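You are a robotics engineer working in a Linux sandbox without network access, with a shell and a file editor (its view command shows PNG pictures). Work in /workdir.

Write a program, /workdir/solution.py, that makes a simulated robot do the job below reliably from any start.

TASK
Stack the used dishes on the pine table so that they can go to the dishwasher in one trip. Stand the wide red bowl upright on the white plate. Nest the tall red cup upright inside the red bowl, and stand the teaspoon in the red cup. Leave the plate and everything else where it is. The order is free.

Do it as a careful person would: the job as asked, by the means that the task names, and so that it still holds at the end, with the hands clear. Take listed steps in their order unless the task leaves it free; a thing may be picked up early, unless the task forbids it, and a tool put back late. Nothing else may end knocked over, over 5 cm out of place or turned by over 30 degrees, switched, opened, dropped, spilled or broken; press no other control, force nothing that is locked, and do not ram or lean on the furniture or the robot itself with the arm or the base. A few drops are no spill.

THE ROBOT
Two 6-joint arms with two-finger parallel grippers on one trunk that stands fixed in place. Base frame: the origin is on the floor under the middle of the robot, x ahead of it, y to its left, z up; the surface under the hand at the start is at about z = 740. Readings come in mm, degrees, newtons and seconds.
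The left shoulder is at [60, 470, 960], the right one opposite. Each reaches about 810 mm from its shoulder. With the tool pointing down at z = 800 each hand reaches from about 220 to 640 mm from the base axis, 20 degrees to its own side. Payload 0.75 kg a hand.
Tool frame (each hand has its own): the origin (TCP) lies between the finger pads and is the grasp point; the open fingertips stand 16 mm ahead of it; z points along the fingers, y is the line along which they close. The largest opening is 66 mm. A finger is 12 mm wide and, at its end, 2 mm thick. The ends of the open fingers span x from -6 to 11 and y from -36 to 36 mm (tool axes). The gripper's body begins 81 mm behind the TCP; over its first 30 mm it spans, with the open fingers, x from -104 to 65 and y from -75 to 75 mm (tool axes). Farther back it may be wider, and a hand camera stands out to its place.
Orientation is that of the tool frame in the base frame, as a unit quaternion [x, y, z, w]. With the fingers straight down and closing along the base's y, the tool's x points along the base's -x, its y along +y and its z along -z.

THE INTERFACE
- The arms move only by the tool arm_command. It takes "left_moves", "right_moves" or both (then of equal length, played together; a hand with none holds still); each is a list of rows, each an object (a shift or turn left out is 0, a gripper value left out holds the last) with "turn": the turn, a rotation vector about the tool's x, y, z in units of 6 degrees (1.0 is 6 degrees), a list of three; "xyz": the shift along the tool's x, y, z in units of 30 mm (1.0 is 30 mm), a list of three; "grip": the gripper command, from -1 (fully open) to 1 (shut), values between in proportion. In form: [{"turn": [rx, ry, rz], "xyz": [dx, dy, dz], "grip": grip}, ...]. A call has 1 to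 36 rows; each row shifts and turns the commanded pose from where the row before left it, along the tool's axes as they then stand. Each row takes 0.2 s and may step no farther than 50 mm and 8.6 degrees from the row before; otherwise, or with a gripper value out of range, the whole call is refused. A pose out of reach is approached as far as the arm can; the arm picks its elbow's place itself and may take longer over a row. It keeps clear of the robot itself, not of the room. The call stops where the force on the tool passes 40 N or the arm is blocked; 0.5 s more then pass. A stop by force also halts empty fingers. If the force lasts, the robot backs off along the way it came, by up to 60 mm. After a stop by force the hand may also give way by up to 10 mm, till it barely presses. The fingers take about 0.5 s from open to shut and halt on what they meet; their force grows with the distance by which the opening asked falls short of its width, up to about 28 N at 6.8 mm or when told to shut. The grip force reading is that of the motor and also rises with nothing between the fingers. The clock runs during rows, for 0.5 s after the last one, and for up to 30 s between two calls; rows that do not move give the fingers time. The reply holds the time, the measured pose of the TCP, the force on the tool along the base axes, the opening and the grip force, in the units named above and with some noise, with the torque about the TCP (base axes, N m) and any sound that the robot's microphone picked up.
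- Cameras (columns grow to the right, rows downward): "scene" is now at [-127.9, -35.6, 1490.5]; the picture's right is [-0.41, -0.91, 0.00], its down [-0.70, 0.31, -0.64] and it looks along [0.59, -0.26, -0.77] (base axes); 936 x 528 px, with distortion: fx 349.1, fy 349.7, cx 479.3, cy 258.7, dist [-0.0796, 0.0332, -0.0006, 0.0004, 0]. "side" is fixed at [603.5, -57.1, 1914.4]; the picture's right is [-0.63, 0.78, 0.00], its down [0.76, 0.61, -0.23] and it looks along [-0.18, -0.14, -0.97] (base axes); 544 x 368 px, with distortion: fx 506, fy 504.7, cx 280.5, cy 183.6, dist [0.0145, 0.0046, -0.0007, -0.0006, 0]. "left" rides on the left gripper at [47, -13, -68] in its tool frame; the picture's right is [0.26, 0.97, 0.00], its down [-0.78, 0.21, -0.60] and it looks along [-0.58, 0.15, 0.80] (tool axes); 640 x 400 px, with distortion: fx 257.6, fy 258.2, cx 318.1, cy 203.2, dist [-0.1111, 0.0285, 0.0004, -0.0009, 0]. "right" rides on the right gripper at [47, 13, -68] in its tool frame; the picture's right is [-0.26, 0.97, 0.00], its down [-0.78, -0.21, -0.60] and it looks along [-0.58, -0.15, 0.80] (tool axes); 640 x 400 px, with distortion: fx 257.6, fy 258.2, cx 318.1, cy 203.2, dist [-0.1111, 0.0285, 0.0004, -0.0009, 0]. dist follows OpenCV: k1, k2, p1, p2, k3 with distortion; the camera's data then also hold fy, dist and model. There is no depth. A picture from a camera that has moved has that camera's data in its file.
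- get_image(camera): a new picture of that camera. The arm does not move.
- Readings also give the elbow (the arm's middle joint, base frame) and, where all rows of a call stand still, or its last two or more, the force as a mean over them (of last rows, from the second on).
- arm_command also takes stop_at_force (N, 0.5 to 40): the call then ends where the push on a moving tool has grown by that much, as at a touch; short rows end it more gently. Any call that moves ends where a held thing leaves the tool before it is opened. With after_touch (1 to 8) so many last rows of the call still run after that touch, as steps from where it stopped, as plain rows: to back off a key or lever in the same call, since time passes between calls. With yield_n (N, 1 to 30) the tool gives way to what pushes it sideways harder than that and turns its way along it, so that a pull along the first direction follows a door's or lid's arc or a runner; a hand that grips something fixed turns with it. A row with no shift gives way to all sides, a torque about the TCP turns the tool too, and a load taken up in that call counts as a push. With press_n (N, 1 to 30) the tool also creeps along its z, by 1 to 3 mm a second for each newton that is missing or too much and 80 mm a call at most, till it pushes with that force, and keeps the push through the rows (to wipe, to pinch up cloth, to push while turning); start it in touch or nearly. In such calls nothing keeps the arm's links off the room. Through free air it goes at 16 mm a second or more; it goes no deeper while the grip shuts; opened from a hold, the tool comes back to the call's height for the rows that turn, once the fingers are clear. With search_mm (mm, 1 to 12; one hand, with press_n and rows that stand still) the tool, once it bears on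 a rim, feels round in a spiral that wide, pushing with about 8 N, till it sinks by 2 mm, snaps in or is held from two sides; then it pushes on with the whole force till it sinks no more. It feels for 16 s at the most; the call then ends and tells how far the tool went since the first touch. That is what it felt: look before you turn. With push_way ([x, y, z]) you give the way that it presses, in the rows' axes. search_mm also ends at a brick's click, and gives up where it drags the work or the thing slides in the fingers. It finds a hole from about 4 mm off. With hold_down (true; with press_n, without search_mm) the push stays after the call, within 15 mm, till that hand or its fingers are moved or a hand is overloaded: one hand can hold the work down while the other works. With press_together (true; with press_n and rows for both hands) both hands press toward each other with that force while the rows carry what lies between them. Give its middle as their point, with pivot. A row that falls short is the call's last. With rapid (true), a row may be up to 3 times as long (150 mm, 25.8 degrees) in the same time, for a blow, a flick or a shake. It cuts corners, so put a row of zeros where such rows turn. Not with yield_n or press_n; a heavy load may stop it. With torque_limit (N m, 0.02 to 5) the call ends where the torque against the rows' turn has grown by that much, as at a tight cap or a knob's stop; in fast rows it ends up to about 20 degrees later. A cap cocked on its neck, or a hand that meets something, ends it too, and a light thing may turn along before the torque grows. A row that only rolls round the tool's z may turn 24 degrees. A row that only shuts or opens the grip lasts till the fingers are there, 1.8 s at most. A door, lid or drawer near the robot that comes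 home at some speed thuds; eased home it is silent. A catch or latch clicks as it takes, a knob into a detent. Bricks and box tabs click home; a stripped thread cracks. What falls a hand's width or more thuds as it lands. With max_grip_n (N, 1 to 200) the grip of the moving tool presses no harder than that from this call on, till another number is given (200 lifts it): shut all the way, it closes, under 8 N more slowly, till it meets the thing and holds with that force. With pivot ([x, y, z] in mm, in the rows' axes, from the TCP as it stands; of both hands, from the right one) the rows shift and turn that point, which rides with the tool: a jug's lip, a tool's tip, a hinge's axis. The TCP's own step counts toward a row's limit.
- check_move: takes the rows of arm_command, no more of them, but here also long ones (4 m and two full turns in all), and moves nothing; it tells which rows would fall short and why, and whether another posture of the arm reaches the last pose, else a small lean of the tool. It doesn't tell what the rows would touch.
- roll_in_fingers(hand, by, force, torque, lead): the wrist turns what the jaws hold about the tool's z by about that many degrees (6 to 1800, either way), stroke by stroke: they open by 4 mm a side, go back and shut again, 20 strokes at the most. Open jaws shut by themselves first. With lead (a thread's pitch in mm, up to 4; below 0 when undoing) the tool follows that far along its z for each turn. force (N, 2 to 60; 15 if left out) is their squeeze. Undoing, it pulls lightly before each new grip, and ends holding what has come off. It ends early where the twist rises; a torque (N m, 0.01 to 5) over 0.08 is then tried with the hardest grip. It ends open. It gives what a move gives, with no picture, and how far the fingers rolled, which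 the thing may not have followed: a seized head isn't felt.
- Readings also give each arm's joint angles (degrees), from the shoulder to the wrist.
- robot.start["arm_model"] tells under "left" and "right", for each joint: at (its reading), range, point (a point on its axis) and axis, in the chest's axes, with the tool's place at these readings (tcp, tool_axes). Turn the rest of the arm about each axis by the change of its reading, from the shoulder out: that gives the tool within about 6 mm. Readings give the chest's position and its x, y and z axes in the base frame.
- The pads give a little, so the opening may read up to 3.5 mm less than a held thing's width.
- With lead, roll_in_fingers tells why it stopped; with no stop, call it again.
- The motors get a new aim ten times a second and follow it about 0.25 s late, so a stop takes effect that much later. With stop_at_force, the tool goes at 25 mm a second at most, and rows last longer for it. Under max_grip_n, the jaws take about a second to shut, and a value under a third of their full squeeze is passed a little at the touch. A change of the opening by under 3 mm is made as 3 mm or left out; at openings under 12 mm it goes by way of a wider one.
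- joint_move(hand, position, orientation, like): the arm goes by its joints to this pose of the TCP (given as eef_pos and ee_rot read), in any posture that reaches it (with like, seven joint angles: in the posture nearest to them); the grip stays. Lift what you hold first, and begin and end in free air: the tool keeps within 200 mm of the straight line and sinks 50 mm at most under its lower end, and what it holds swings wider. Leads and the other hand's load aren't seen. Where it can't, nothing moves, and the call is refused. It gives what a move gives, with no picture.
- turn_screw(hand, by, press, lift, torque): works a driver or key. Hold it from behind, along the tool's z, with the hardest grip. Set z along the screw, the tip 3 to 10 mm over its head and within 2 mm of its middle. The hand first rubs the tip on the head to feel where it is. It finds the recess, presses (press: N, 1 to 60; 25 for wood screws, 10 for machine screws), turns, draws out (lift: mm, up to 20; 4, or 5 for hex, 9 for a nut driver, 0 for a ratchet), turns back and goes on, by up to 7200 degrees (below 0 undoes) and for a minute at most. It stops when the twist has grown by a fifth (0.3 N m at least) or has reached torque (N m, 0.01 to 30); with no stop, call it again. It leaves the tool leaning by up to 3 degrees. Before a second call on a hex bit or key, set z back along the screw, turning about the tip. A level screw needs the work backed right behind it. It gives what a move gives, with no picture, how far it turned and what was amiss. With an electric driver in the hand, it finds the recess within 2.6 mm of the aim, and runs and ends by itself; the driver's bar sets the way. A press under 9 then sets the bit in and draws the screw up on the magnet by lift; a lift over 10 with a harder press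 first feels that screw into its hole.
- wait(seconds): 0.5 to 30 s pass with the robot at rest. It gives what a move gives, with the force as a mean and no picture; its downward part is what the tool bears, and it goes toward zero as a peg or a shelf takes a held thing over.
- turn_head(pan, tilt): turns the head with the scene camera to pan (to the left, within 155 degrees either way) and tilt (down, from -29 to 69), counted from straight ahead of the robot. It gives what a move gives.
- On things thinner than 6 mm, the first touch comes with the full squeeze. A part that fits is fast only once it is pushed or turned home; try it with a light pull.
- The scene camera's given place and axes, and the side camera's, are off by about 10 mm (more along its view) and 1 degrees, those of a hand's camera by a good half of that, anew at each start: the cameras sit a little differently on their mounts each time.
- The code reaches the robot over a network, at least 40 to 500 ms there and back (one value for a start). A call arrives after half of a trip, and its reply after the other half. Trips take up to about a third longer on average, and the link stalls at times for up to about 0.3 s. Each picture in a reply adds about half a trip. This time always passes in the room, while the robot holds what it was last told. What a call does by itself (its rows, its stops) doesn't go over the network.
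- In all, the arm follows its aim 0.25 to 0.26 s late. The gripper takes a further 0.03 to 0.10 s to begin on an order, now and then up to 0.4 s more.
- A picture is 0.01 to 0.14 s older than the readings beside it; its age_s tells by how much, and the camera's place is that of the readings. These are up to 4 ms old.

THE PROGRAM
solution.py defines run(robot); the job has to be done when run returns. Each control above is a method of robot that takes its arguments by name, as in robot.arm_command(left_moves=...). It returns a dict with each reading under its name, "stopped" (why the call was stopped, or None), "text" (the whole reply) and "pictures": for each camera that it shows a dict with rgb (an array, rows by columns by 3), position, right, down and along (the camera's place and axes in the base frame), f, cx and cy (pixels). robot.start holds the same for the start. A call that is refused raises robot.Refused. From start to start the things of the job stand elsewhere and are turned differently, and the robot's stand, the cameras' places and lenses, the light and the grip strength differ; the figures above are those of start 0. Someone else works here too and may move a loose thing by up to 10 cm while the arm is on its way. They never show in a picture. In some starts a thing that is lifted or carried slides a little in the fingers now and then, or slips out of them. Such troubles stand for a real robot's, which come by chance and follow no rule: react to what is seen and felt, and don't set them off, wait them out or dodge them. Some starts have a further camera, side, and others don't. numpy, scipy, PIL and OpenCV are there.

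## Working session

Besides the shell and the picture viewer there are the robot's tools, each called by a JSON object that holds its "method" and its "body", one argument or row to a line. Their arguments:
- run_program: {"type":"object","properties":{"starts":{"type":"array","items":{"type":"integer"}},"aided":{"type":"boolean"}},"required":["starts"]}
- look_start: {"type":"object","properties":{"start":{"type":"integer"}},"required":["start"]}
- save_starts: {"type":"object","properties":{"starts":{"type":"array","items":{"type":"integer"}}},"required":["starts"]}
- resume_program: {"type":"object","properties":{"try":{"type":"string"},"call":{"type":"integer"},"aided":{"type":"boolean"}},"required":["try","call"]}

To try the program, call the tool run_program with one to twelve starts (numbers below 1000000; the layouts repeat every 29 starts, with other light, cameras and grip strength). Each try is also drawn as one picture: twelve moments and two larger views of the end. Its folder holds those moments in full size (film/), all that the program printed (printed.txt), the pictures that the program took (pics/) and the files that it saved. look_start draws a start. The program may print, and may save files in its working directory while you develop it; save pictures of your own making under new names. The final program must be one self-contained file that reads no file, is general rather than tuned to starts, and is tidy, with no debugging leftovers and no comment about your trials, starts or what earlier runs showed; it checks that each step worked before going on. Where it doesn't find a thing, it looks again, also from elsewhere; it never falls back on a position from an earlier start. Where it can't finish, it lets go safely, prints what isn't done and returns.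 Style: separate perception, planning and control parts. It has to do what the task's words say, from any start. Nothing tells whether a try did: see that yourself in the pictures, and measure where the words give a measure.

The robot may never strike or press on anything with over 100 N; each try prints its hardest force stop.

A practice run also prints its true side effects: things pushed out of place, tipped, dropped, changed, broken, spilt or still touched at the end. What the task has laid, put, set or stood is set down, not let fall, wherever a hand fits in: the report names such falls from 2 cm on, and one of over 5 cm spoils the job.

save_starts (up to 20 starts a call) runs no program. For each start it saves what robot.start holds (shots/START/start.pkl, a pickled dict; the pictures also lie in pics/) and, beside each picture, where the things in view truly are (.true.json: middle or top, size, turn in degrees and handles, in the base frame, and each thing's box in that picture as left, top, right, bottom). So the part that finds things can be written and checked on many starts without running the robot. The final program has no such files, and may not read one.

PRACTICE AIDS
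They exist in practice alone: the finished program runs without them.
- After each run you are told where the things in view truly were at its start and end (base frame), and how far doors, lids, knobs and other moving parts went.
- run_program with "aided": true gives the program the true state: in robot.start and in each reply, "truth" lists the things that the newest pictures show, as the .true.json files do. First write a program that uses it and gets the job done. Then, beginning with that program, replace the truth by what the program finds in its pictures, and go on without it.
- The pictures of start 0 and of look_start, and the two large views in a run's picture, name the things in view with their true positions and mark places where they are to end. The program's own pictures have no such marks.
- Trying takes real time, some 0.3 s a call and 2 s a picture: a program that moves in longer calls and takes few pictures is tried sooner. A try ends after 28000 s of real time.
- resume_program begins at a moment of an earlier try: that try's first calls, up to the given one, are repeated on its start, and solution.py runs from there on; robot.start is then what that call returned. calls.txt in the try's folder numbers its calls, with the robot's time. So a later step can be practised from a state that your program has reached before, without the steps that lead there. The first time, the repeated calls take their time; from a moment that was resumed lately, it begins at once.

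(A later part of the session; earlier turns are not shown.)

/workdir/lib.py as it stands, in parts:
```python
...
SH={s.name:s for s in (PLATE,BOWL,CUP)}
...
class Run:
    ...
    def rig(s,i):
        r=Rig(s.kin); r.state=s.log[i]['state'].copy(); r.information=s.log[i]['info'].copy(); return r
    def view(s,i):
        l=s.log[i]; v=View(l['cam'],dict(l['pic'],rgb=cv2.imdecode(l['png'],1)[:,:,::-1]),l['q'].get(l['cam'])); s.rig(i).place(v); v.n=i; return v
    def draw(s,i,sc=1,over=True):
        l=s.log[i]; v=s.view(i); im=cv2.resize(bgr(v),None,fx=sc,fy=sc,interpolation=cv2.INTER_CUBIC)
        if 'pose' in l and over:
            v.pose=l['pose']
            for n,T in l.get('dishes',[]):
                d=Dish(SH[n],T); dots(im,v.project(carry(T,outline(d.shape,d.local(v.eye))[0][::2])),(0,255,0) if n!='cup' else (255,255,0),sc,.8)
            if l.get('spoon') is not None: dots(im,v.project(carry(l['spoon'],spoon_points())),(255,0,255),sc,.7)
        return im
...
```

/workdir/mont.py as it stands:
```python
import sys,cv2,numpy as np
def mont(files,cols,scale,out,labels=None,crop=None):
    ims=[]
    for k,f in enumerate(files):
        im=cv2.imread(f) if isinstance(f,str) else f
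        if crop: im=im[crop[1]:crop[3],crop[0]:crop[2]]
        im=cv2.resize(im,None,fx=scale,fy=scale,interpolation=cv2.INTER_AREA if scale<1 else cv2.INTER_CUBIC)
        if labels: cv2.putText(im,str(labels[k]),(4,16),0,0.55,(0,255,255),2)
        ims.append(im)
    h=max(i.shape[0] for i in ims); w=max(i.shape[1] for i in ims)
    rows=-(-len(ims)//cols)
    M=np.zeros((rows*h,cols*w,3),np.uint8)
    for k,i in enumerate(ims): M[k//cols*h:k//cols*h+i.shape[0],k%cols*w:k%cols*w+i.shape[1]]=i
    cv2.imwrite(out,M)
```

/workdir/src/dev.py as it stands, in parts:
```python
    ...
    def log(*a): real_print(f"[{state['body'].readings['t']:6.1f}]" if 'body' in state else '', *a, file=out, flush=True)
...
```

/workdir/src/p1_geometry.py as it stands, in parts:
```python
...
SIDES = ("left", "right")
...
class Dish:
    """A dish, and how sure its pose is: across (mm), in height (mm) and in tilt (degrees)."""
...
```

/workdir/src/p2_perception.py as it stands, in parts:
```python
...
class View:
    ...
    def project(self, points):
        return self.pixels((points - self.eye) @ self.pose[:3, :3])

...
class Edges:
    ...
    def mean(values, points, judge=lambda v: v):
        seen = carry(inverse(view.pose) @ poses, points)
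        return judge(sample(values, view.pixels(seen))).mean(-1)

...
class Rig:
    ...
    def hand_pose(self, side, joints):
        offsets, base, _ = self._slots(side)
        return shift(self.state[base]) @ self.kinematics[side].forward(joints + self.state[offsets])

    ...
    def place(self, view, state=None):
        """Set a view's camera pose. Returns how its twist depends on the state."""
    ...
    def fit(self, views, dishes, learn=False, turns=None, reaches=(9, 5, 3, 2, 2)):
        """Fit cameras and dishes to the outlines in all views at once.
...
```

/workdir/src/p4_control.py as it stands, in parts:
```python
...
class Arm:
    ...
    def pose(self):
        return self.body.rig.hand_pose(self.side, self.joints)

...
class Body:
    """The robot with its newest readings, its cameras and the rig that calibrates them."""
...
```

View /workdir/runs/013_start7/film.png

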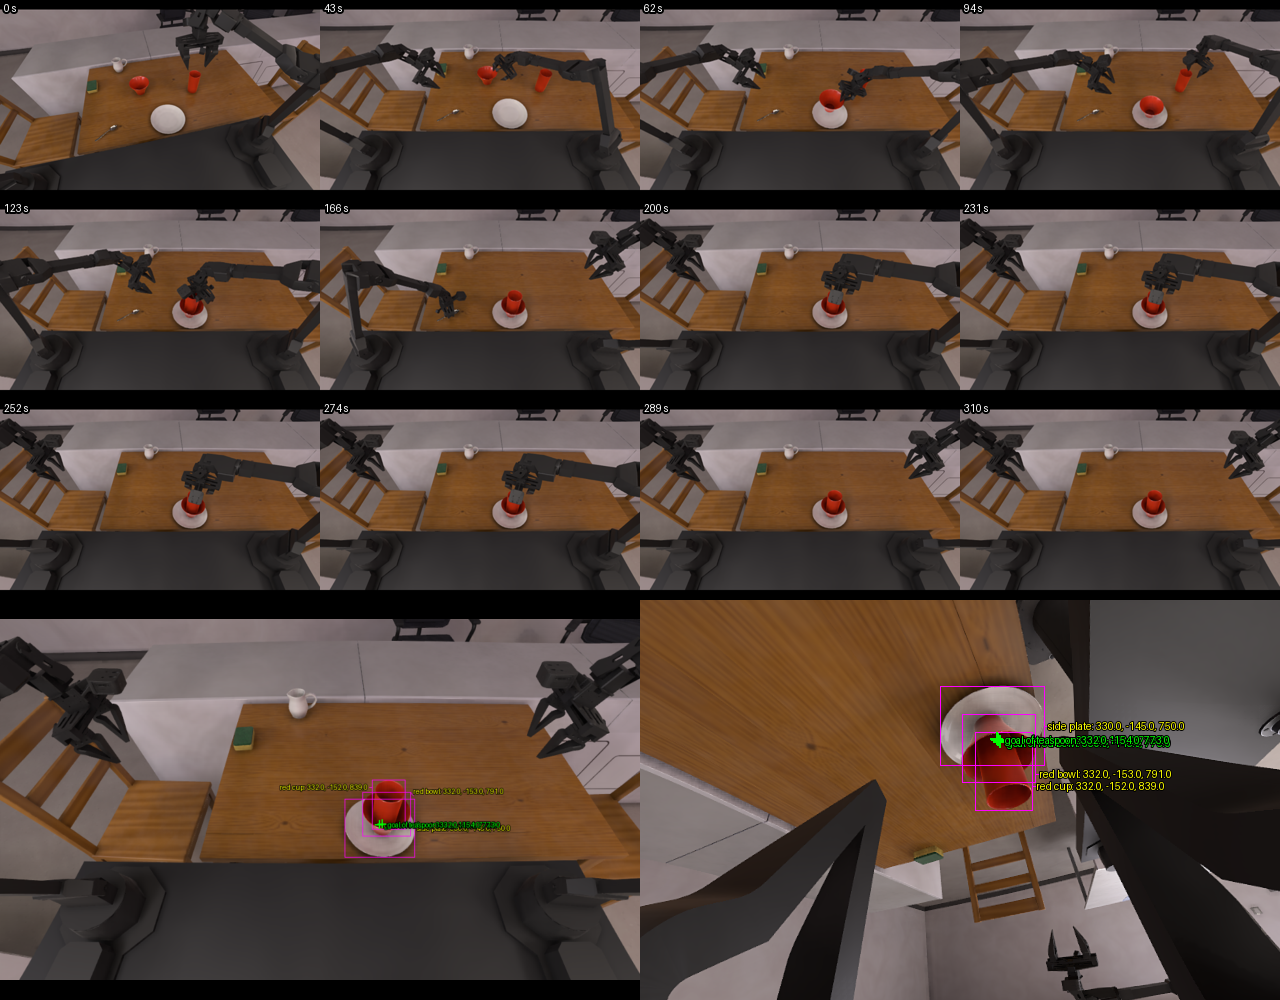

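```bash
cd /workdir; sed -n '/locate_spoon/,/spoon_stands/p' runs/013_start6/out.txt | cut -c1-280 | head -70; echo; grep -v "pace" runs/013_start4/out.txt | cut -c1-280 | sed -n '/move_dish cup/,/spoon_stands/p' | head -90
```

```text
[ 144.5] locate_spoon
[ 144.5] other_views
[ 144.5]    spoon ['s45', 'l46', 'r47'] 0.93 [276.8 181.7 747. ] yaw -158 z 742 err[0.8 0.7 0. ] T(-159.0, 0, [740.0, 754.0])
[ 144.5] move_spoon
[ 144.5] take_spoon
[ 154.8]       l pace36 at [281.8 184.6 801.2] off [1.3 1.4 0.3] 0.3deg F [3.8, -1.6, 6.4] w 66.0
[ 154.8]    spoon ['l48'] 0.63 [278.8 182.7 747. ] yaw -159 z 742 err[2.8 1.7 0. ] T(-159.0, 0, [740.0, 754.0])
[ 156.4]    left grip 40 -> 39.8 0.0 [280.8 184.  799.3]
[ 158.0]       l pace10 at [281.6 184.5 770.8] off [-1.   0.4  0.8] 0.1deg F [2.4, -2.9, 6.5] w 39.8
[ 158.0]    spoon ['l49'] 0.58 [279.3 183.2 747. ] yaw -158 z 742 err[3.3 2.2 0. ] T(-159.0, 0, [740.0, 754.0])
[ 159.5]    left grip 26.0 -> 25.8 0.0 [281.4 184.8 770.1]
[ 160.5]       l pace10 at [279.9 186.6 763.8] off [-3.1  1.9 -0.2] 1.0deg F [-4.5, 4.3, 4.9] w 25.8
[ 161.4]       l pace10 at [281.8 184.5 763.7] off [-1.3 -0.2 -0.3] 0.2deg F [-1.4, 0.7, 5.7] w 25.8
[ 163.4]    touch [282.6 184.4 757.8] [-2.7, 3.0, 11.6] tips 741.8
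[ 164.5]    left grip 0 -> 4.8 33.4 [283.1 184.5 757.9]
[ 166.3]       l pace10 at [279.4 188.9 787.5] off [ -3.7   4.5 -15.3] 1.6deg F [1.5, -3.0, -10.4] w 4.8
[ 166.3] lay_spoon
[ 166.3] carry_spoon
[ 173.3]       l pace20 at [293.9  76.2 799.3] off [ 1.9 -0.3 -1.7] 0.6deg F [2.6, -2.3, 5.7] w 4.8
[ 174.9]       l pace10 at [294.5  75.3 767.2] off [ 2.5 -1.2 -0.8] 0.6deg F [0.7, -3.4, 4.9] w 4.8
[ 176.9]    touch [294.2  75.8 757.5] [0.6, 0.9, 10.9] tips 741.5
[ 178.5]    left grip 26.0 -> 25.8 0.0 [294.3  75.6 757.9]
[ 180.4]       l pace10 at [289.3  83.  782.5] off [ -5.    7.5 -25.4] 2.6deg F [-0.1, 2.0, -9.4] w 25.8
[ 180.4] withdraw
[ 184.4]       l pace36 at [ 323.   431.2 1082.4] off [ 3.3 -1.1 -9.3] 0.8deg F [12.6, -0.2, 4.5] w 25.8
[ 187.4]    left grip 66.0 -> 66.0 0.0 [ 320.6  431.9 1082.9]
[ 187.4] survey
[ 187.4] other_views
[ 187.4]    fit ['s50', 'l51', 'r52'] L  | plate [ 293.7 -200.4  740.2] t0.2 104/119 err[5.6 1.6 0.2] T0 | bowl [ 290.2 -198.   747.3] t0.3 269/319 err[4.4 1.9 0.8] T0 | cup [ 289.3 -202.2  765.9] t1.6 189/196 err[ 5.  -0.4 -1.2] T0
[ 187.4] locate_spoon
[ 187.4] other_views
[ 187.4]    spoon ['s50', 'l51', 'r52'] 0.84 [294.   74.4 747. ] yaw 120 z 742 err[ 6.  -2.6  0. ] T(120.0, 0, [740.0, 754.0])
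[ 187.4] move_spoon
[ 187.4] watch
[ 193.3]       l pace36 at [ 189.4  124.9 1106.8] off [  3.2  -1.4 -10. ] 2.0deg F [7.0, -10.2, 6.0] w 66.0
[ 193.3] take_spoon
[ 197.6]       r pace36 at [323.   18.2 797.2] off [-0.7 -4.9 -5.9] 1.3deg F [-8.3, -11.1, 5.3] w 66.0
[ 197.6]    spoon ['r53'] 0.43 [291.   78.4 747. ] yaw 121 z 742 err[3.  1.4 0. ] T(120.0, 0, [740.0, 754.0])
[ 199.1]    right grip 40 -> 40.1 0.1 [323.7  19.1 797. ]
[ 200.8]       r pace10 at [320.4  21.7 767. ] off [-1.1 -6.  -5.1] 1.4deg F [-9.4, -11.9, 6.1] w 40.1
[ 201.7]       r pace10 at [320.7  26.2 767.9] off [-0.8 -1.4 -4.2] 0.3deg F [-5.9, -8.2, 6.0] w 40.1
[ 202.7]       r pace10 at [321.1  26.7 768.3] off [-0.4 -1.  -3.7] 0.3deg F [-9.6, -11.1, 2.7] w 40.1
[ 203.7]       r pace10 at [321.2  28.6 772. ] off [-0.3  1.  -0. ] 0.3deg F [-10.2, -10.2, 2.7] w 40.1
[ 203.7]    spoon ['r54'] 0.44 [291.5  79.4 747. ] yaw 121 z 742 err[3.5 2.4 0. ] T(120.0, 0, [740.0, 754.0])
[ 205.2]    right grip 26.0 -> 25.8 0.1 [321.3  29.  772.6]
[ 206.2]       r pace10 at [321.7  29.3 769.6] off [-0.3  0.6  3.5] 0.4deg F [-10.3, -12.7, 6.1] w 25.8
[ 207.2]       r pace10 at [324.3  30.5 768.5] off [2.3 1.8 2.4] 0.5deg F [1.1, -0.2, 4.5] w 25.8
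[ 208.1]       r pace10 at [322.5  30.1 767.3] off [0.5 1.5 1.2] 0.3deg F [3.7, 3.0, 3.8] w 25.8
[ 210.1]    touch [321.8  30.2 757.5] [-10.2, -14.6, 13.6] tips 739.4
[ 211.3]    right grip 0 -> 8.2 33.1 [322.6  32.  757.8]
[ 213.1]       r pace10 at [319.4  27.5 773.4] off [ -3.2  -4.5 -29.4] 2.1deg F [11.0, 13.4, -10.7] w 7.8
[ 213.1] stand_spoon
[ 213.1] carry_spoon
[ 220.5]       r pace20 at [ 299.6 -203.5 1057. ] off [ 1.7  1.2 -8.6] 0.8deg F [4.0, 7.9, 4.2] w 7.8
[ 220.5]    fit ['s55', 'l56', 'r57'] L  | plate [ 294.  -200.   740.2] t0.2 98/103 err[6.  2.  0.2] T0 | bowl [ 291.  -198.5  746.5] t0.3 193/219 err[5.1 1.8 0. ] T0 | cup [ 285.3 -193.8  768. ] t2.6 118/142 err[2.9 4.3 0.9] T0
[ 220.5]    held ['s55', 'l56', 'r57'] 0.85 [ 319.4 -210.1 1003.3] yaw -11 z 935 err[24.4 -0.1  5.3] T(153.0, 81, [928.0, 1069.0]) change [ -2.2  24.4 -10.3] hold [23.3  1.6  2. ]
[ 220.5] carry_spoon
[ 228.2]       r pace20 at [ 290.2 -200.8 1061.2] off [-0.1  1.1 -3.9] 0.9deg F [0.7, 0.9, 5.2] w 7.8
[ 228.2]    fit ['s58', 'l59', 'r60'] L  | plate [ 293.3 -199.7  740.3] t0.2 125/131 err[5.2 2.4 0.3] T0 | bowl [ 291.  -198.6  746.1] t0.4 258/298 err[ 5.1  1.7 -0.4] T0 | cup [ 290.  -196.6  766.7] t0.4 158/186 err[ 4.8  2.9 -0.3] T0
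[ 228.2]    held ['s58', 'l59', 'r60'] 1.38 [ 270.7 -189.8 1009.6] yaw 142 z 953 err[5.7 1.2 2.6] T(142.0, 56, [944.0, 1070.0]) change [  2.2 -22.9   9.9] hold [21.3 -1.   4.8]
[ 228.2] carry_spoon
[ 235.8]       r pace20 at [ 295.8 -204.  1063. ] off [ 0.4  0.2 -3.2] 0.5deg F [-0.1, 1.2, 4.7] w 7.8
[ 235.8]    fit ['s61', 'l62', 'r63'] L  | plate [ 293.6 -199.7  740.3] t0.2 110/116 err[5.6 2.4 0.3] T0 | bowl [ 291.6 -198.9  746.2] t0.6 220/248 err[ 5.5  1.6 -0.3] T0 | cup [ 288.1 -191.4  767.5] t2.7 149/167 err[4.2 5.4 0.4] T0
[ 235.8]    held ['s61', 'l62', 'r63'] 0.93 [ 295.4 -203.2 1008.1] yaw 116 z 940 err[4.4 3.8 5.1] T(128.0, 79, [933.0, 1073.0]) change [-0.   0.5 -1.5] hold [22.4 -1.5  2.4]
[ 242.2]       r pace10 at [ 296.8 -200.5 1049.5] off [ -0.2   2.9 -14.8] 1.2deg F [4.8, 14.8, 2.6] w 7.8
[ 243.3]       r pace10 at [ 295.9 -203.9 1057. ] off [-1.1 -0.5 -7.3] 1.1deg F [1.1, 1.6, -8.5] w 7.8
[ 244.3]       r pace10 at [ 297.1 -204.  1063.1] off [ 0.1 -0.6 -1.2] 0.3deg F [2.2, 2.2, -6.0] w 7.8
[ 248.1]       r pace10 at [ 301.4 -198.2  937.4] off [ 4.5  5.2 13.1] 2.0deg F [0.4, 1.4, 5.4] w 7.8
[ 249.2]       r pace10 at [ 299.4 -202.   927.5] off [2.5 1.5 3.2] 0.7deg F [1.6, 1.6, 5.6] w 7.8
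[ 250.2]       r pace10 at [ 297.9 -202.1  923.6] off [ 1.   1.3 -0.7] 0.2deg F [0.0, 1.5, 3.7] w 7.8

[ 100.2] move_dish cup
[ 100.2] watch
[ 106.9] take_dish cup
[ 111.1]    fit ['s29', 'r30'] L  | plate [ 330.  -154.8  740. ] t0.2 82/87 err[-1.1  4.3 -0. ] T0 | bowl [ 327.8 -153.3  749.4] t0.4 139/155 err[-3.2  5.   2.9] T0 | cup [ 627.9 -202.7  740. ] t0.3 288/290 err[-1.4  3.6  0. ] T0
[ 114.5]    right grip 36.0 -> 36.0 0.0 [ 607.6 -238.4  933.9]
[ 119.0]    fit ['s31', 'r32'] L  | plate [ 328.4 -155.3  740. ] t0.2 61/66 err[-2.6  3.7  0. ] T0 | bowl [ 326.5 -153.8  749.2] t0.4 138/151 err[-4.4  4.5  2.7] T0 | cup [ 627.4 -204.3  740.1] t0.4 205/234 err[-1.   3.   0.1] T1
[ 122.6]    right grip 0 -> 6.3 33.0 [ 624.3 -236.3  873.2]
[ 126.9] seat_dish cup
[ 126.9]    fit ['s33', 'l34', 'r35'] L  | cup [ 642.  -197.5  766.6] t9.2 291/321 err[-3.5  1.3  0.7] T9 | plate [ 327.9 -156.3  740.1] t0.2 92/112 err[-3.1  2.7  0.1] T0 | bowl [ 328.3 -155.2  746.6] t0.1 217/274 err[-2.7  2.9  0.1] T0
[ 126.9] carry_dish
[ 134.8]    fit ['s36', 'l37', 'r38'] L  | cup [ 346.7 -156.7  871. ] t6.7 226/248 err[-4.5  3.8  1.5] T6 | plate [ 327.  -155.8  740.2] t0.2 128/149 err[-4.   3.2  0.2] T0 | bowl [ 327.2 -155.2  746.4] t0.3 217/275 err[-3.7  3.  -0.1] T0
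[ 134.8] carry_dish
[ 139.5]    fit ['s39', 'l40', 'r41'] L  | cup [ 332.  -153.5  870.9] t1.7 225/237 err[-5.   3.7  0.8] T2 | plate [ 327.1 -155.8  740.2] t0.2 135/156 err[-3.9  3.3  0.2] T0 | bowl [ 327.6 -155.2  746.3] t0.3 236/297 err[-3.3  3.1 -0.2] T0
[ 151.7]    fit ['s42', 'l43', 'r44'] L  | cup [ 326.6 -143.9  776.4] t5.1 138/167 err[-4.   8.7  3.1] T0 | plate [ 327.4 -157.1  740.2] t0.2 133/156 err[-3.6  1.9  0.2] T0 | bowl [ 328.1 -156.   746.4] t0.2 191/248 err[-3.   2.1 -0.1] T0
[ 157.8]    fit ['s45', 'l46', 'r47'] L  | cup [ 326.3 -156.4  774.8] t0.9 131/158 err[-4.6  8.6  1.8] T5 | plate [ 327.5 -156.7  740.3] t0.2 144/162 err[-3.5  2.3  0.3] T0 | bowl [ 328.3 -166.4  746.4] t0.1 188/245 err[-3.6  2.7 -0.1] T0
[ 164.9]    fit ['s48', 'l49', 'r50'] L  | cup [ 329.9 -167.6  774. ] t0.9 137/162 err[-5.2  9.   2. ] T5 | plate [ 327.4 -156.8  740.3] t0.2 130/157 err[-3.6  2.3  0.3] T0 | bowl [ 331.3 -177.8  746.5] t0.1 194/246 err[-3.8  2.2 -0. ] T0
[ 164.9] TROUBLE the bowl has left its place
[ 164.9] PRINT Trying again: the bowl has left its place
[ 164.9] withdraw
[ 164.9] put_aside
[ 171.4] carry_dish
[ 176.5]    fit ['s51', 'l52', 'r53'] L  | cup [ 496.5 -170.9  785.8] t5.1 294/330 err[-4.7  2.8  1.5] T5 | plate [ 327.  -156.   740.3] t0.3 120/125 err[-4.   3.   0.3] T0 | bowl [ 330.9 -177.3  746.6] t0.1 283/319 err[-4.2  2.7  0.1] T0
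[ 185.1] set_dish_down
[ 187.3]    touch [ 505.8 -189.3  873.1] [1.5, 0.8, 10.3] tips 857.4
[ 187.3]    fit ['s54', 'l55', 'r56'] L  | cup [ 495.2 -157.8  741.1] t0.4 299/338 err[-4.2  1.9  1.1] T1 | plate [ 326.9 -156.2  740.3] t0.3 115/120 err[-4.1  2.9  0.3] T0 | bowl [ 330.8 -177.6  746.7] t0.1 266/295 err[-4.3  2.6  0.2] T0
[ 191.8]    right grip 36.0 -> 36.0 0.0 [ 504.8 -189.1  868.7]
[ 201.6]    right grip 66.0 -> 66.0 0.1 [ 317.6 -426.1 1087.9]
[ 201.6] survey
[ 201.6] other_views
[ 201.6]    fit ['s57', 'l58', 'r59'] L  | plate [ 327.9 -156.6  740.3] t0.4 147/168 err[-3.2  2.5  0.3] T0 | bowl [ 331.7 -177.3  746.9] t0.2 351/409 err[-3.2  2.5  0.4] T0 | cup [ 496.6 -156.7  741. ] t0.3 416/429 err[-3.7  2.1  1. ] T0
[ 201.6] move_dish bowl
[ 201.6] watch
[ 208.7] take_dish bowl
[ 211.7]    fit ['s60', 'r61'] L  | plate [ 327.4 -156.6  740.3] t0.3 88/94 err[-3.6  2.5  0.3] T0 | bowl [ 331.7 -177.8  746. ] t0.1 200/232 err[-3.4  2.2 -0.5] T0 | cup [ 496.2 -156.8  741. ] t0.3 263/285 err[-4.1  2.   1. ] T0
[ 215.2]    right grip 44.0 -> 44.0 0.0 [ 357.6 -262.6  876.7]
[ 224.5]    fit ['s62', 'r63'] L  | plate [ 327.7 -156.5  740.4] t0.3 75/82 err[-3.4  2.6  0.4] T0 | bowl [ 331.6 -177.9  746.5] t0.1 175/199 err[-3.4  2.2  0. ] T0 | cup [ 496.5 -157.   740.8] t0.3 179/189 err[-3.8  2.   0.8] T0
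[ 232.8]    right grip 0 -> 1.9 33.0 [ 349.6 -231.2  824. ]
[ 235.4] seat_dish bowl
[ 235.4]    fit ['s64', 'l65', 'r66'] L  | bowl [ 329.9 -175.2  768.8] t2.8 279/312 err[-3.   1.9  0.3] T3 | plate [ 327.9 -156.6  740.5] t0.3 132/152 err[-3.2  2.4  0.5] T0 | cup [ 497.3 -157.6  740.7] t0.3 229/233 err[-3.   1.5  0.7] T0
[ 235.4] carry_dish
[ 239.8]    fit ['s67', 'l68', 'r69'] L  | bowl [ 325.3 -158.5  783.4] t0.5 262/298 err[-3.4  1.8 -0.1] T1 | plate [ 327.7 -156.6  740.5] t0.3 135/155 err[-3.3  2.4  0.5] T0 | cup [ 497.  -157.4  740.6] t0.3 220/224 err[-3.4  1.6  0.6] T0
[ 248.2]    fit ['s70', 'l71', 'r72'] L  | bowl [ 327.1 -156.2  756.5] t0.3 256/297 err[-2.7  2.6  0. ] T1 | plate [ 327.6 -156.5  740.5] t0.3 128/150 err[-3.4  2.5  0.5] T0 | cup [ 497.  -157.6  740.5] t0.3 225/232 err[-3.3  1.5  0.5] T0
[ 248.2] set_dish_down
[ 253.4]    touch [ 345.8 -209.9  825.8] [1.9, 1.7, 5.0] tips 810.1
[ 253.4]    fit ['s73', 'l74', 'r75'] L  | bowl [ 326.9 -157.2  748.1] t0.5 264/319 err[-2.8  2.6  0.6] T1 | plate [ 327.5 -156.5  740.5] t0.3 125/147 err[-3.5  2.5  0.5] T0 | cup [ 497.  -157.6  740.5] t0.3 229/243 err[-3.4  1.6  0.5] T0
[ 258.1]    right grip 44.0 -> 43.8 0.1 [ 344.5 -211.   824. ]
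[ 260.3] withdraw
[ 266.1]    right grip 66.0 -> 65.8 0.0 [ 317.8 -426.7 1086.8]
[ 269.7] survey
[ 269.7] other_views
[ 269.7]    fit ['s76', 'l77', 'r78'] L  | plate [ 327.8 -156.7  740.4] t0.4 157/176 err[-3.2  2.4  0.4] T0 | bowl [ 324.7 -158.   747. ] t0.3 356/415 err[-3.1  2.9  0.5] T0 | cup [ 496.7 -157.3  740.5] t0.3 410/429 err[-3.6  1.9  0.5] T0
[ 269.7] move_dish cup
[ 269.7] watch
[ 276.6] take_dish cup
[ 279.7]    fit ['s79', 'r80'] L  | plate [ 327.3 -155.8  740.4] t0.4 108/114 err[-3.7  3.3  0.4] T0 | bowl [ 324.8 -157.8  745.7] t0.2 193/219 err[-3.1  3.3 -0.8] T0 | cup [ 496.1 -156.8  740.5] t0.3 260/279 err[-4.1  2.4  0.5] T0
[ 283.3]    right grip 36.0 -> 35.8 0.1 [ 460.6 -173.5  931.8]
[ 291.4]    fit ['s81', 'r82'] L  | plate [ 327.1 -156.3  740.3] t0.3 97/103 err[-3.9  2.8  0.3] T0 | bowl [ 324.5 -158.   745.7] t0.1 155/182 err[-3.4  3.1 -0.8] T0 | cup [ 496.  -157.1  740.6] t0.3 163/194 err[-4.2  2.2  0.6] T0
[ 294.9]    right grip 0 -> 3.2 33.4 [ 464.6 -169.3  875.9]
[ 298.9] seat_dish cup
[ 298.9]    fit ['s83', 'l84', 'r85'] L  | cup [ 496.7 -156.   757.7] t0.6 266/293 err[-4.1  1.9  0.7] T1 | plate [ 327.  -156.2  740.4] t0.3 125/146 err[-4.   2.8  0.4] T0 | bowl [ 324.3 -158.1  746.2] t0.1 254/343 err[-3.7  2.9 -0.3] T0
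[ 298.9] carry_dish
[ 305.9]    fit ['s86', 'l87', 'r88'] L  | cup [ 326.9 -156.9  867.1] t1.1 158/174 err[-4.9  3.9  1.1] T1 | plate [ 327.4 -156.5  740.5] t0.4 123/144 err[-3.7  2.5  0.5] T0 | bowl [ 324.4 -158.5  746.6] t0.3 258/318 err[-3.6  2.7  0.1] T0
[ 315.9]    fit ['s89', 'l90', 'r91'] L  | cup [ 324.4 -156.5  776.2] t0.5 111/115 err[-4.2  3.9  1.2] T0 | plate [ 327.4 -156.7  740.5] t0.3 109/132 err[-3.6  2.4  0.5] T0 | bowl [ 324.6 -158.4  746.5] t0.1 181/247 err[-3.4  2.7  0. ] T0
[ 315.9] set_dish_down
[ 321.2]    touch [ 296.2 -172.7  905. ] [0.8, 1.1, 5.9] tips 888.9
[ 321.2]    fit ['s92', 'l93', 'r94'] L  | cup [ 324.7 -156.6  768.8] t0.5 103/106 err[-5.   3.8  0.8] T0 | plate [ 327.5 -156.7  740.5] t0.3 107/133 err[-3.5  2.4  0.5] T0 | bowl [ 325.8 -158.4  746.6] t0.2 184/248 err[-3.3  2.6  0.1] T0
[ 325.6]    right grip 36.0 -> 36.1 0.1 [ 296.1 -173.9  901.9]
[ 327.8] withdraw
[ 333.6]    right grip 66.0 -> 66.0 0.0 [ 319.4 -427.2 1089.6]
[ 337.1] survey
[ 337.1] other_views
[ 337.1]    fit ['s95', 'l96', 'r97'] L  | plate [ 327.  -156.8  740.5] t0.3 148/167 err[-4.   2.3  0.5] T0 | bowl [ 324.8 -158.   747.2] t0.6 286/329 err[-4.   2.5  0.7] T0 | cup [ 320.9 -156.7  767.4] t2.0 226/241 err[-5.7  3.3  0.3] T0
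[ 337.1] locate_spoon
[ 337.1] other_views
[ 337.1]    spoon ['s95', 'l96', 'r97'] 1.02 [322.6 164.8 747. ] yaw 133 z 742 err[-2.4  0.8  0. ] T(133.0, 0, [740.0, 754.0])
[ 337.1] move_spoon
[ 337.1] take_spoon
[ 346.5]    spoon ['l98'] 0.64 [321.1 166.3 747. ] yaw 133 z 742 err[-3.9  2.3  0. ] T(133.0, 0, [740.0, 754.0])
[ 348.6]    left grip 40 -> 40.0 0.0 [320.8 167.6 798.1]
[ 350.4]    spoon ['l99'] 0.60 [321.6 166.3 747. ] yaw 133 z 742 err[-3.4  2.3  0. ] T(133.0, 0, [740.0, 754.0])
[ 352.5]    left grip 26.0 -> 26.0 0.0 [322.1 166.2 768. ]
[ 355.9]    touch [321.3 166.8 756.7] [-4.1, 4.1, 12.7] tips 740.6
[ 357.3]    left grip 0 -> 4.8 32.9 [323.2 167.1 756.7]
[ 359.3] lay_spoon
[ 359.3] carry_spoon
[ 369.5]    touch [368.6 118.1 757. ] [-3.4, 2.4, 10.2] tips 741.0
[ 370.8]    left grip 26.0 -> 25.5 0.1 [370.3 115.8 756.6]
[ 372.8] withdraw
[ 379.4]    left grip 66.0 -> 65.8 0.1 [ 316.3  438.2 1081. ]
[ 379.4] survey
```

```bash
cd /workdir; cat >> lib.py <<'E'
def crop(r,i,point,half,sc,over=True):
    im=r.draw(i,sc,over); v=r.view(i); c=((v.project(np.array(point,float))+.5)*sc).astype(int); h=int(half*sc)
    im=cv2.copyMakeBorder(im,2000,2000,2000,2000,cv2.BORDER_CONSTANT); c=np.clip(c,-1000,3500)+2000
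    return im[c[1]-h:c[1]+h,c[0]-h:c[0]+h].copy()
def crops(r,idx,point,half=70,sc=3,cols=3,over=True):
    mont([crop(r,i,point,half,sc,over) for i in idx],cols,1,'/workdir/v/a.png',[f"{i} {r.log[i]['cam']}" for i in idx])
E
python3 -c "
from lib import *
r=Run('013_start4')
ims=[crop(r,i,[328,-156,850],h,300/h/1.0) for i,h in ((42,60),(43,100),(44,150),(95,60),(96,75),(97,100))]
mont(ims,3,1,'v/a.png')"
```

```text
(no output)
```

View /workdir/v/a.png

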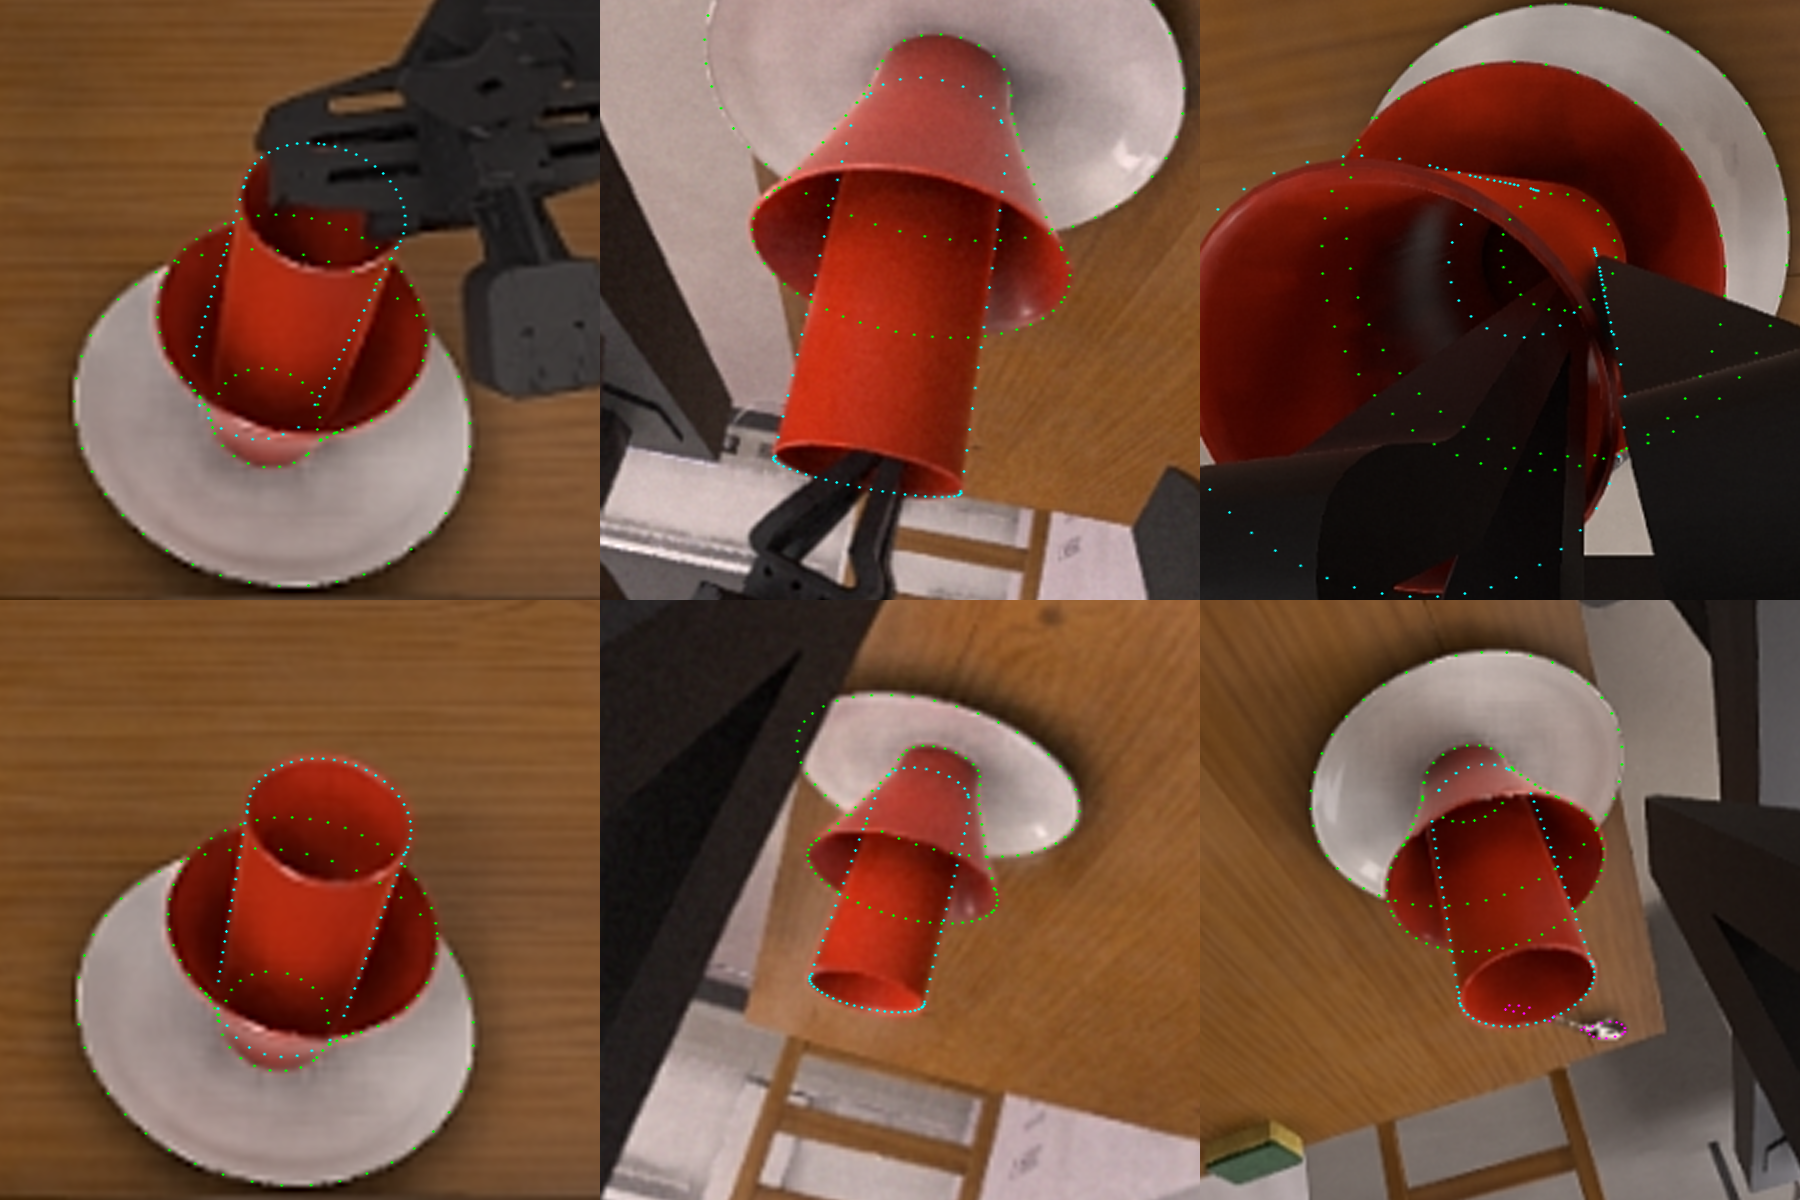

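```bash
cd /workdir; python3 - <<'E'
p='lib.py'; s=open(p).read()
s=s.replace("s.rig(i).place(v); v.n=i; return v","""s.body(i).place(v); v.n=i; return v
    def body(s,i):
        import types
        b=Body.__new__(Body); b.rig=s.rig(i); l=s.log[i]
        b.arms={k:types.SimpleNamespace(joints=l['q'][k],opening=l['w'][k],pose=b.rig.hand_pose(k,l['q'][k])) for k in SIDES}; return b
    def groups(s,word='fit'):
        import re
        for line in open(s.dir+'/out.txt'):
            m=re.search(r'   '+word+r" (\\[.*?\\])",line)
            if m: yield [int(x[1:]) for x in eval(m.group(1))],line
    def truth(s,i): return {t['name'].split()[-1]:t for t in s.log[i]['truth'] or []}""")
open(p,'w').write(s)
E
cat > t11.py <<'E'
from lib import *
# regression: cup fits while in/over the bowl
errs=[]
for n in sys.argv[1:]:
    r=Run(n); seen=set()
    for idx,line in r.groups():
        if idx[-1]<8: continue
        l=r.log[idx[-1]]; tr=r.truth(idx[-1]); g=l['guess']
        if 'cup' not in tr or 'bowl' not in tr or np.hypot(*(np.array(tr['cup']['centre'])-tr['bowl']['centre'])[:2])>60: continue
        key=(tuple(tr['cup']['centre']),tuple(np.round(np.r_[l['q']['left'],l['q']['right']]/8)))
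        if key in seen: continue
        seen.add(key)
        vs=[r.view(i) for i in idx]; rig=r.rig(idx[0])
        ds,cnt=rig.fit(vs,[Dish(SH[a],T,d) for a,T,d in g])
        e={d.shape.name:(d.foot+d.pose[:3,2]*d.shape.height/2-tr[d.shape.name]['centre'],d.tilt,c) for d,c in zip(ds,cnt) if d.shape.name in tr}
        if 'cup' not in e or 'bowl' not in e: print(n,idx,'missing'); continue
        rel=e['cup'][0]-e['bowl'][0]; errs.append([np.hypot(*rel[:2]),abs(rel[2]),abs(e['cup'][1]-tr['cup']['tilt'])])
        print(n,idx,'z',tr['cup']['centre'][2],'rel',rel,f"tilt {e['cup'][1]:.1f}/{tr['cup']['tilt']}",e['cup'][2],e['bowl'][2])
np.set_printoptions(precision=2); print(np.mean(errs,0),np.max(errs,0))
E
python3 t11.py 013_start4 013_start6 013_start7
```

```text
013_start4 [36, 37, 38] z 942.0 rel [-0.8  0.8  1.5] tilt 6.7/6 [226. 248.] [217. 275.]
013_start4 [39, 40, 41] z 943.0 rel [-1.6  0.6  1.1] tilt 1.7/2 [225. 237.] [236. 297.]
013_start4 [42, 43, 44] z 846.0 rel [-1.   6.5  3.2] tilt 5.1/0 [138. 167.] [191. 248.]
013_start4 [45, 46, 47] z 846.0 rel [-0.9  5.9  1.9] tilt 0.9/5 [131. 158.] [188. 245.]
013_start4 [48, 49, 50] z 845.0 rel [-1.4  6.7  2. ] tilt 0.9/5 [137. 162.] [194. 246.]
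013_start4 [86, 87, 88] z 939.0 rel [-1.2  1.2  1. ] tilt 1.1/1 [158. 174.] [258. 318.]
013_start4 [89, 90, 91] z 848.0 rel [-0.8  1.3  1.2] tilt 0.5/0 [111. 115.] [181. 247.]
013_start4 [92, 93, 94] z 841.0 rel [-1.7  1.2  0.8] tilt 0.5/0 [103. 106.] [184. 248.]
013_start4 [95, 96, 97] z 840.0 rel [-1.7  0.8 -0.4] tilt 2.0/0 [226. 241.] [286. 329.]
013_start4 [100, 101, 102] z 840.0 rel [-1.5  1.6 -0.2] tilt 2.2/0 [223. 241.] [284. 327.]
013_start4 [105, 106, 107] z 840.0 rel [-2.9  1.8  0.2] tilt 3.3/0 [150. 174.] [192. 236.]
013_start4 [108, 109, 110] z 840.0 rel [-2.7  3.2  0.3] tilt 3.5/0 [143. 174.] [193. 223.]
013_start4 [111, 112, 113] missing
013_start4 [117, 118, 119] z 840.0 rel [-1.8  1.4 -0.5] tilt 2.4/0 [231. 245.] [287. 326.]
013_start4 [120, 121] missing
013_start4 [122, 123, 124] z 840.0 rel [-1.8  1.3 -0.1] tilt 2.3/0 [226. 242.] [281. 326.]
013_start4 [125, 126] missing
013_start6 [36, 37, 38] z 941.0 rel [-0.2  1.   1.4] tilt 1.2/1 [233. 255.] [231. 286.]
013_start6 [39, 40, 41] z 848.0 rel [-0.   0.8  0.9] tilt 0.4/0 [157. 162.] [185. 242.]
013_start6 [42, 43, 44] z 841.0 rel [-0.2  0.1  1. ] tilt 0.5/0 [148. 155.] [180. 237.]
013_start6 [45, 46, 47] z 840.0 rel [ 0.  -0.2 -1.5] tilt 0.8/0 [180. 183.] [265. 318.]
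013_start6 [50, 51, 52] z 840.0 rel [ 0.5 -2.2 -2. ] tilt 1.6/0 [189. 196.] [269. 319.]
013_start6 [55, 56, 57] z 840.0 rel [-2.2  2.5  0.8] tilt 2.6/0 [118. 142.] [193. 219.]
013_start6 [58, 59, 60] z 840.0 rel [-0.2  1.2  0. ] tilt 0.4/0 [158. 186.] [258. 298.]
013_start6 [61, 62, 63] z 840.0 rel [-1.3  3.8  0.7] tilt 2.7/0 [149. 167.] [220. 248.]
013_start6 [64, 65, 66] z 840.0 rel [-2.5  6.1  1.3] tilt 8.1/0 [ 94. 119.] [187. 217.]
013_start6 [67, 68, 69] z 840.0 rel [-2.8  6.1  1.2] tilt 10.0/0 [101. 125.] [172. 198.]
013_start6 [70, 71, 72] z 840.0 rel [ 0.6 -1.8 -1.7] tilt 1.1/0 [187. 196.] [261. 317.]
013_start6 [73, 74] missing
013_start6 [75, 76, 77] z 840.0 rel [ 0.5 -1.9 -1.8] tilt 1.0/0 [192. 195.] [262. 313.]
013_start6 [80, 81, 82] z 840.0 rel [ 0.3 -2.3 -1.9] tilt 1.4/0 [185. 192.] [270. 315.]
013_start6 [83, 84] missing
013_start7 [36, 37, 38] z 950.0 rel [-0.7  0.7  1.4] tilt 2.1/2 [212. 232.] [267. 329.]
013_start7 [39, 40, 41] z 847.0 rel [-0.8  1.8  1.3] tilt 1.6/0 [108. 119.] [188. 243.]
013_start7 [42, 43, 44] z 848.0 rel [-1.1  2.3  1.2] tilt 0.3/2 [115. 121.] [193. 248.]
013_start7 [45, 46, 47] z 846.0 rel [-1.5  2.6  1. ] tilt 0.4/2 [114. 119.] [183. 243.]
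013_start7 [48, 49, 50] z 843.0 rel [-0.7  2.9  1. ] tilt 0.9/1 [113. 120.] [185. 240.]
013_start7 [51, 52, 53] z 839.0 rel [-2.2  1.5  0.6] tilt 2.2/1 [229. 244.] [276. 321.]
013_start7 [56, 57, 58] z 839.0 rel [-2.3  1.5  0.7] tilt 2.3/1 [227. 245.] [268. 321.]
013_start7 [59, 60] missing
013_start7 [61, 62, 63] z 839.0 rel [-2.5  1.7  0.7] tilt 2.5/1 [231. 248.] [269. 324.]
013_start7 [64, 65] missing
013_start7 [71, 72, 73] z 839.0 rel [-2.4  1.6  0.7] tilt 2.3/1 [231. 249.] [277. 324.]
[2.75 1.09 2.01] [6.89 3.24 9.97]
```

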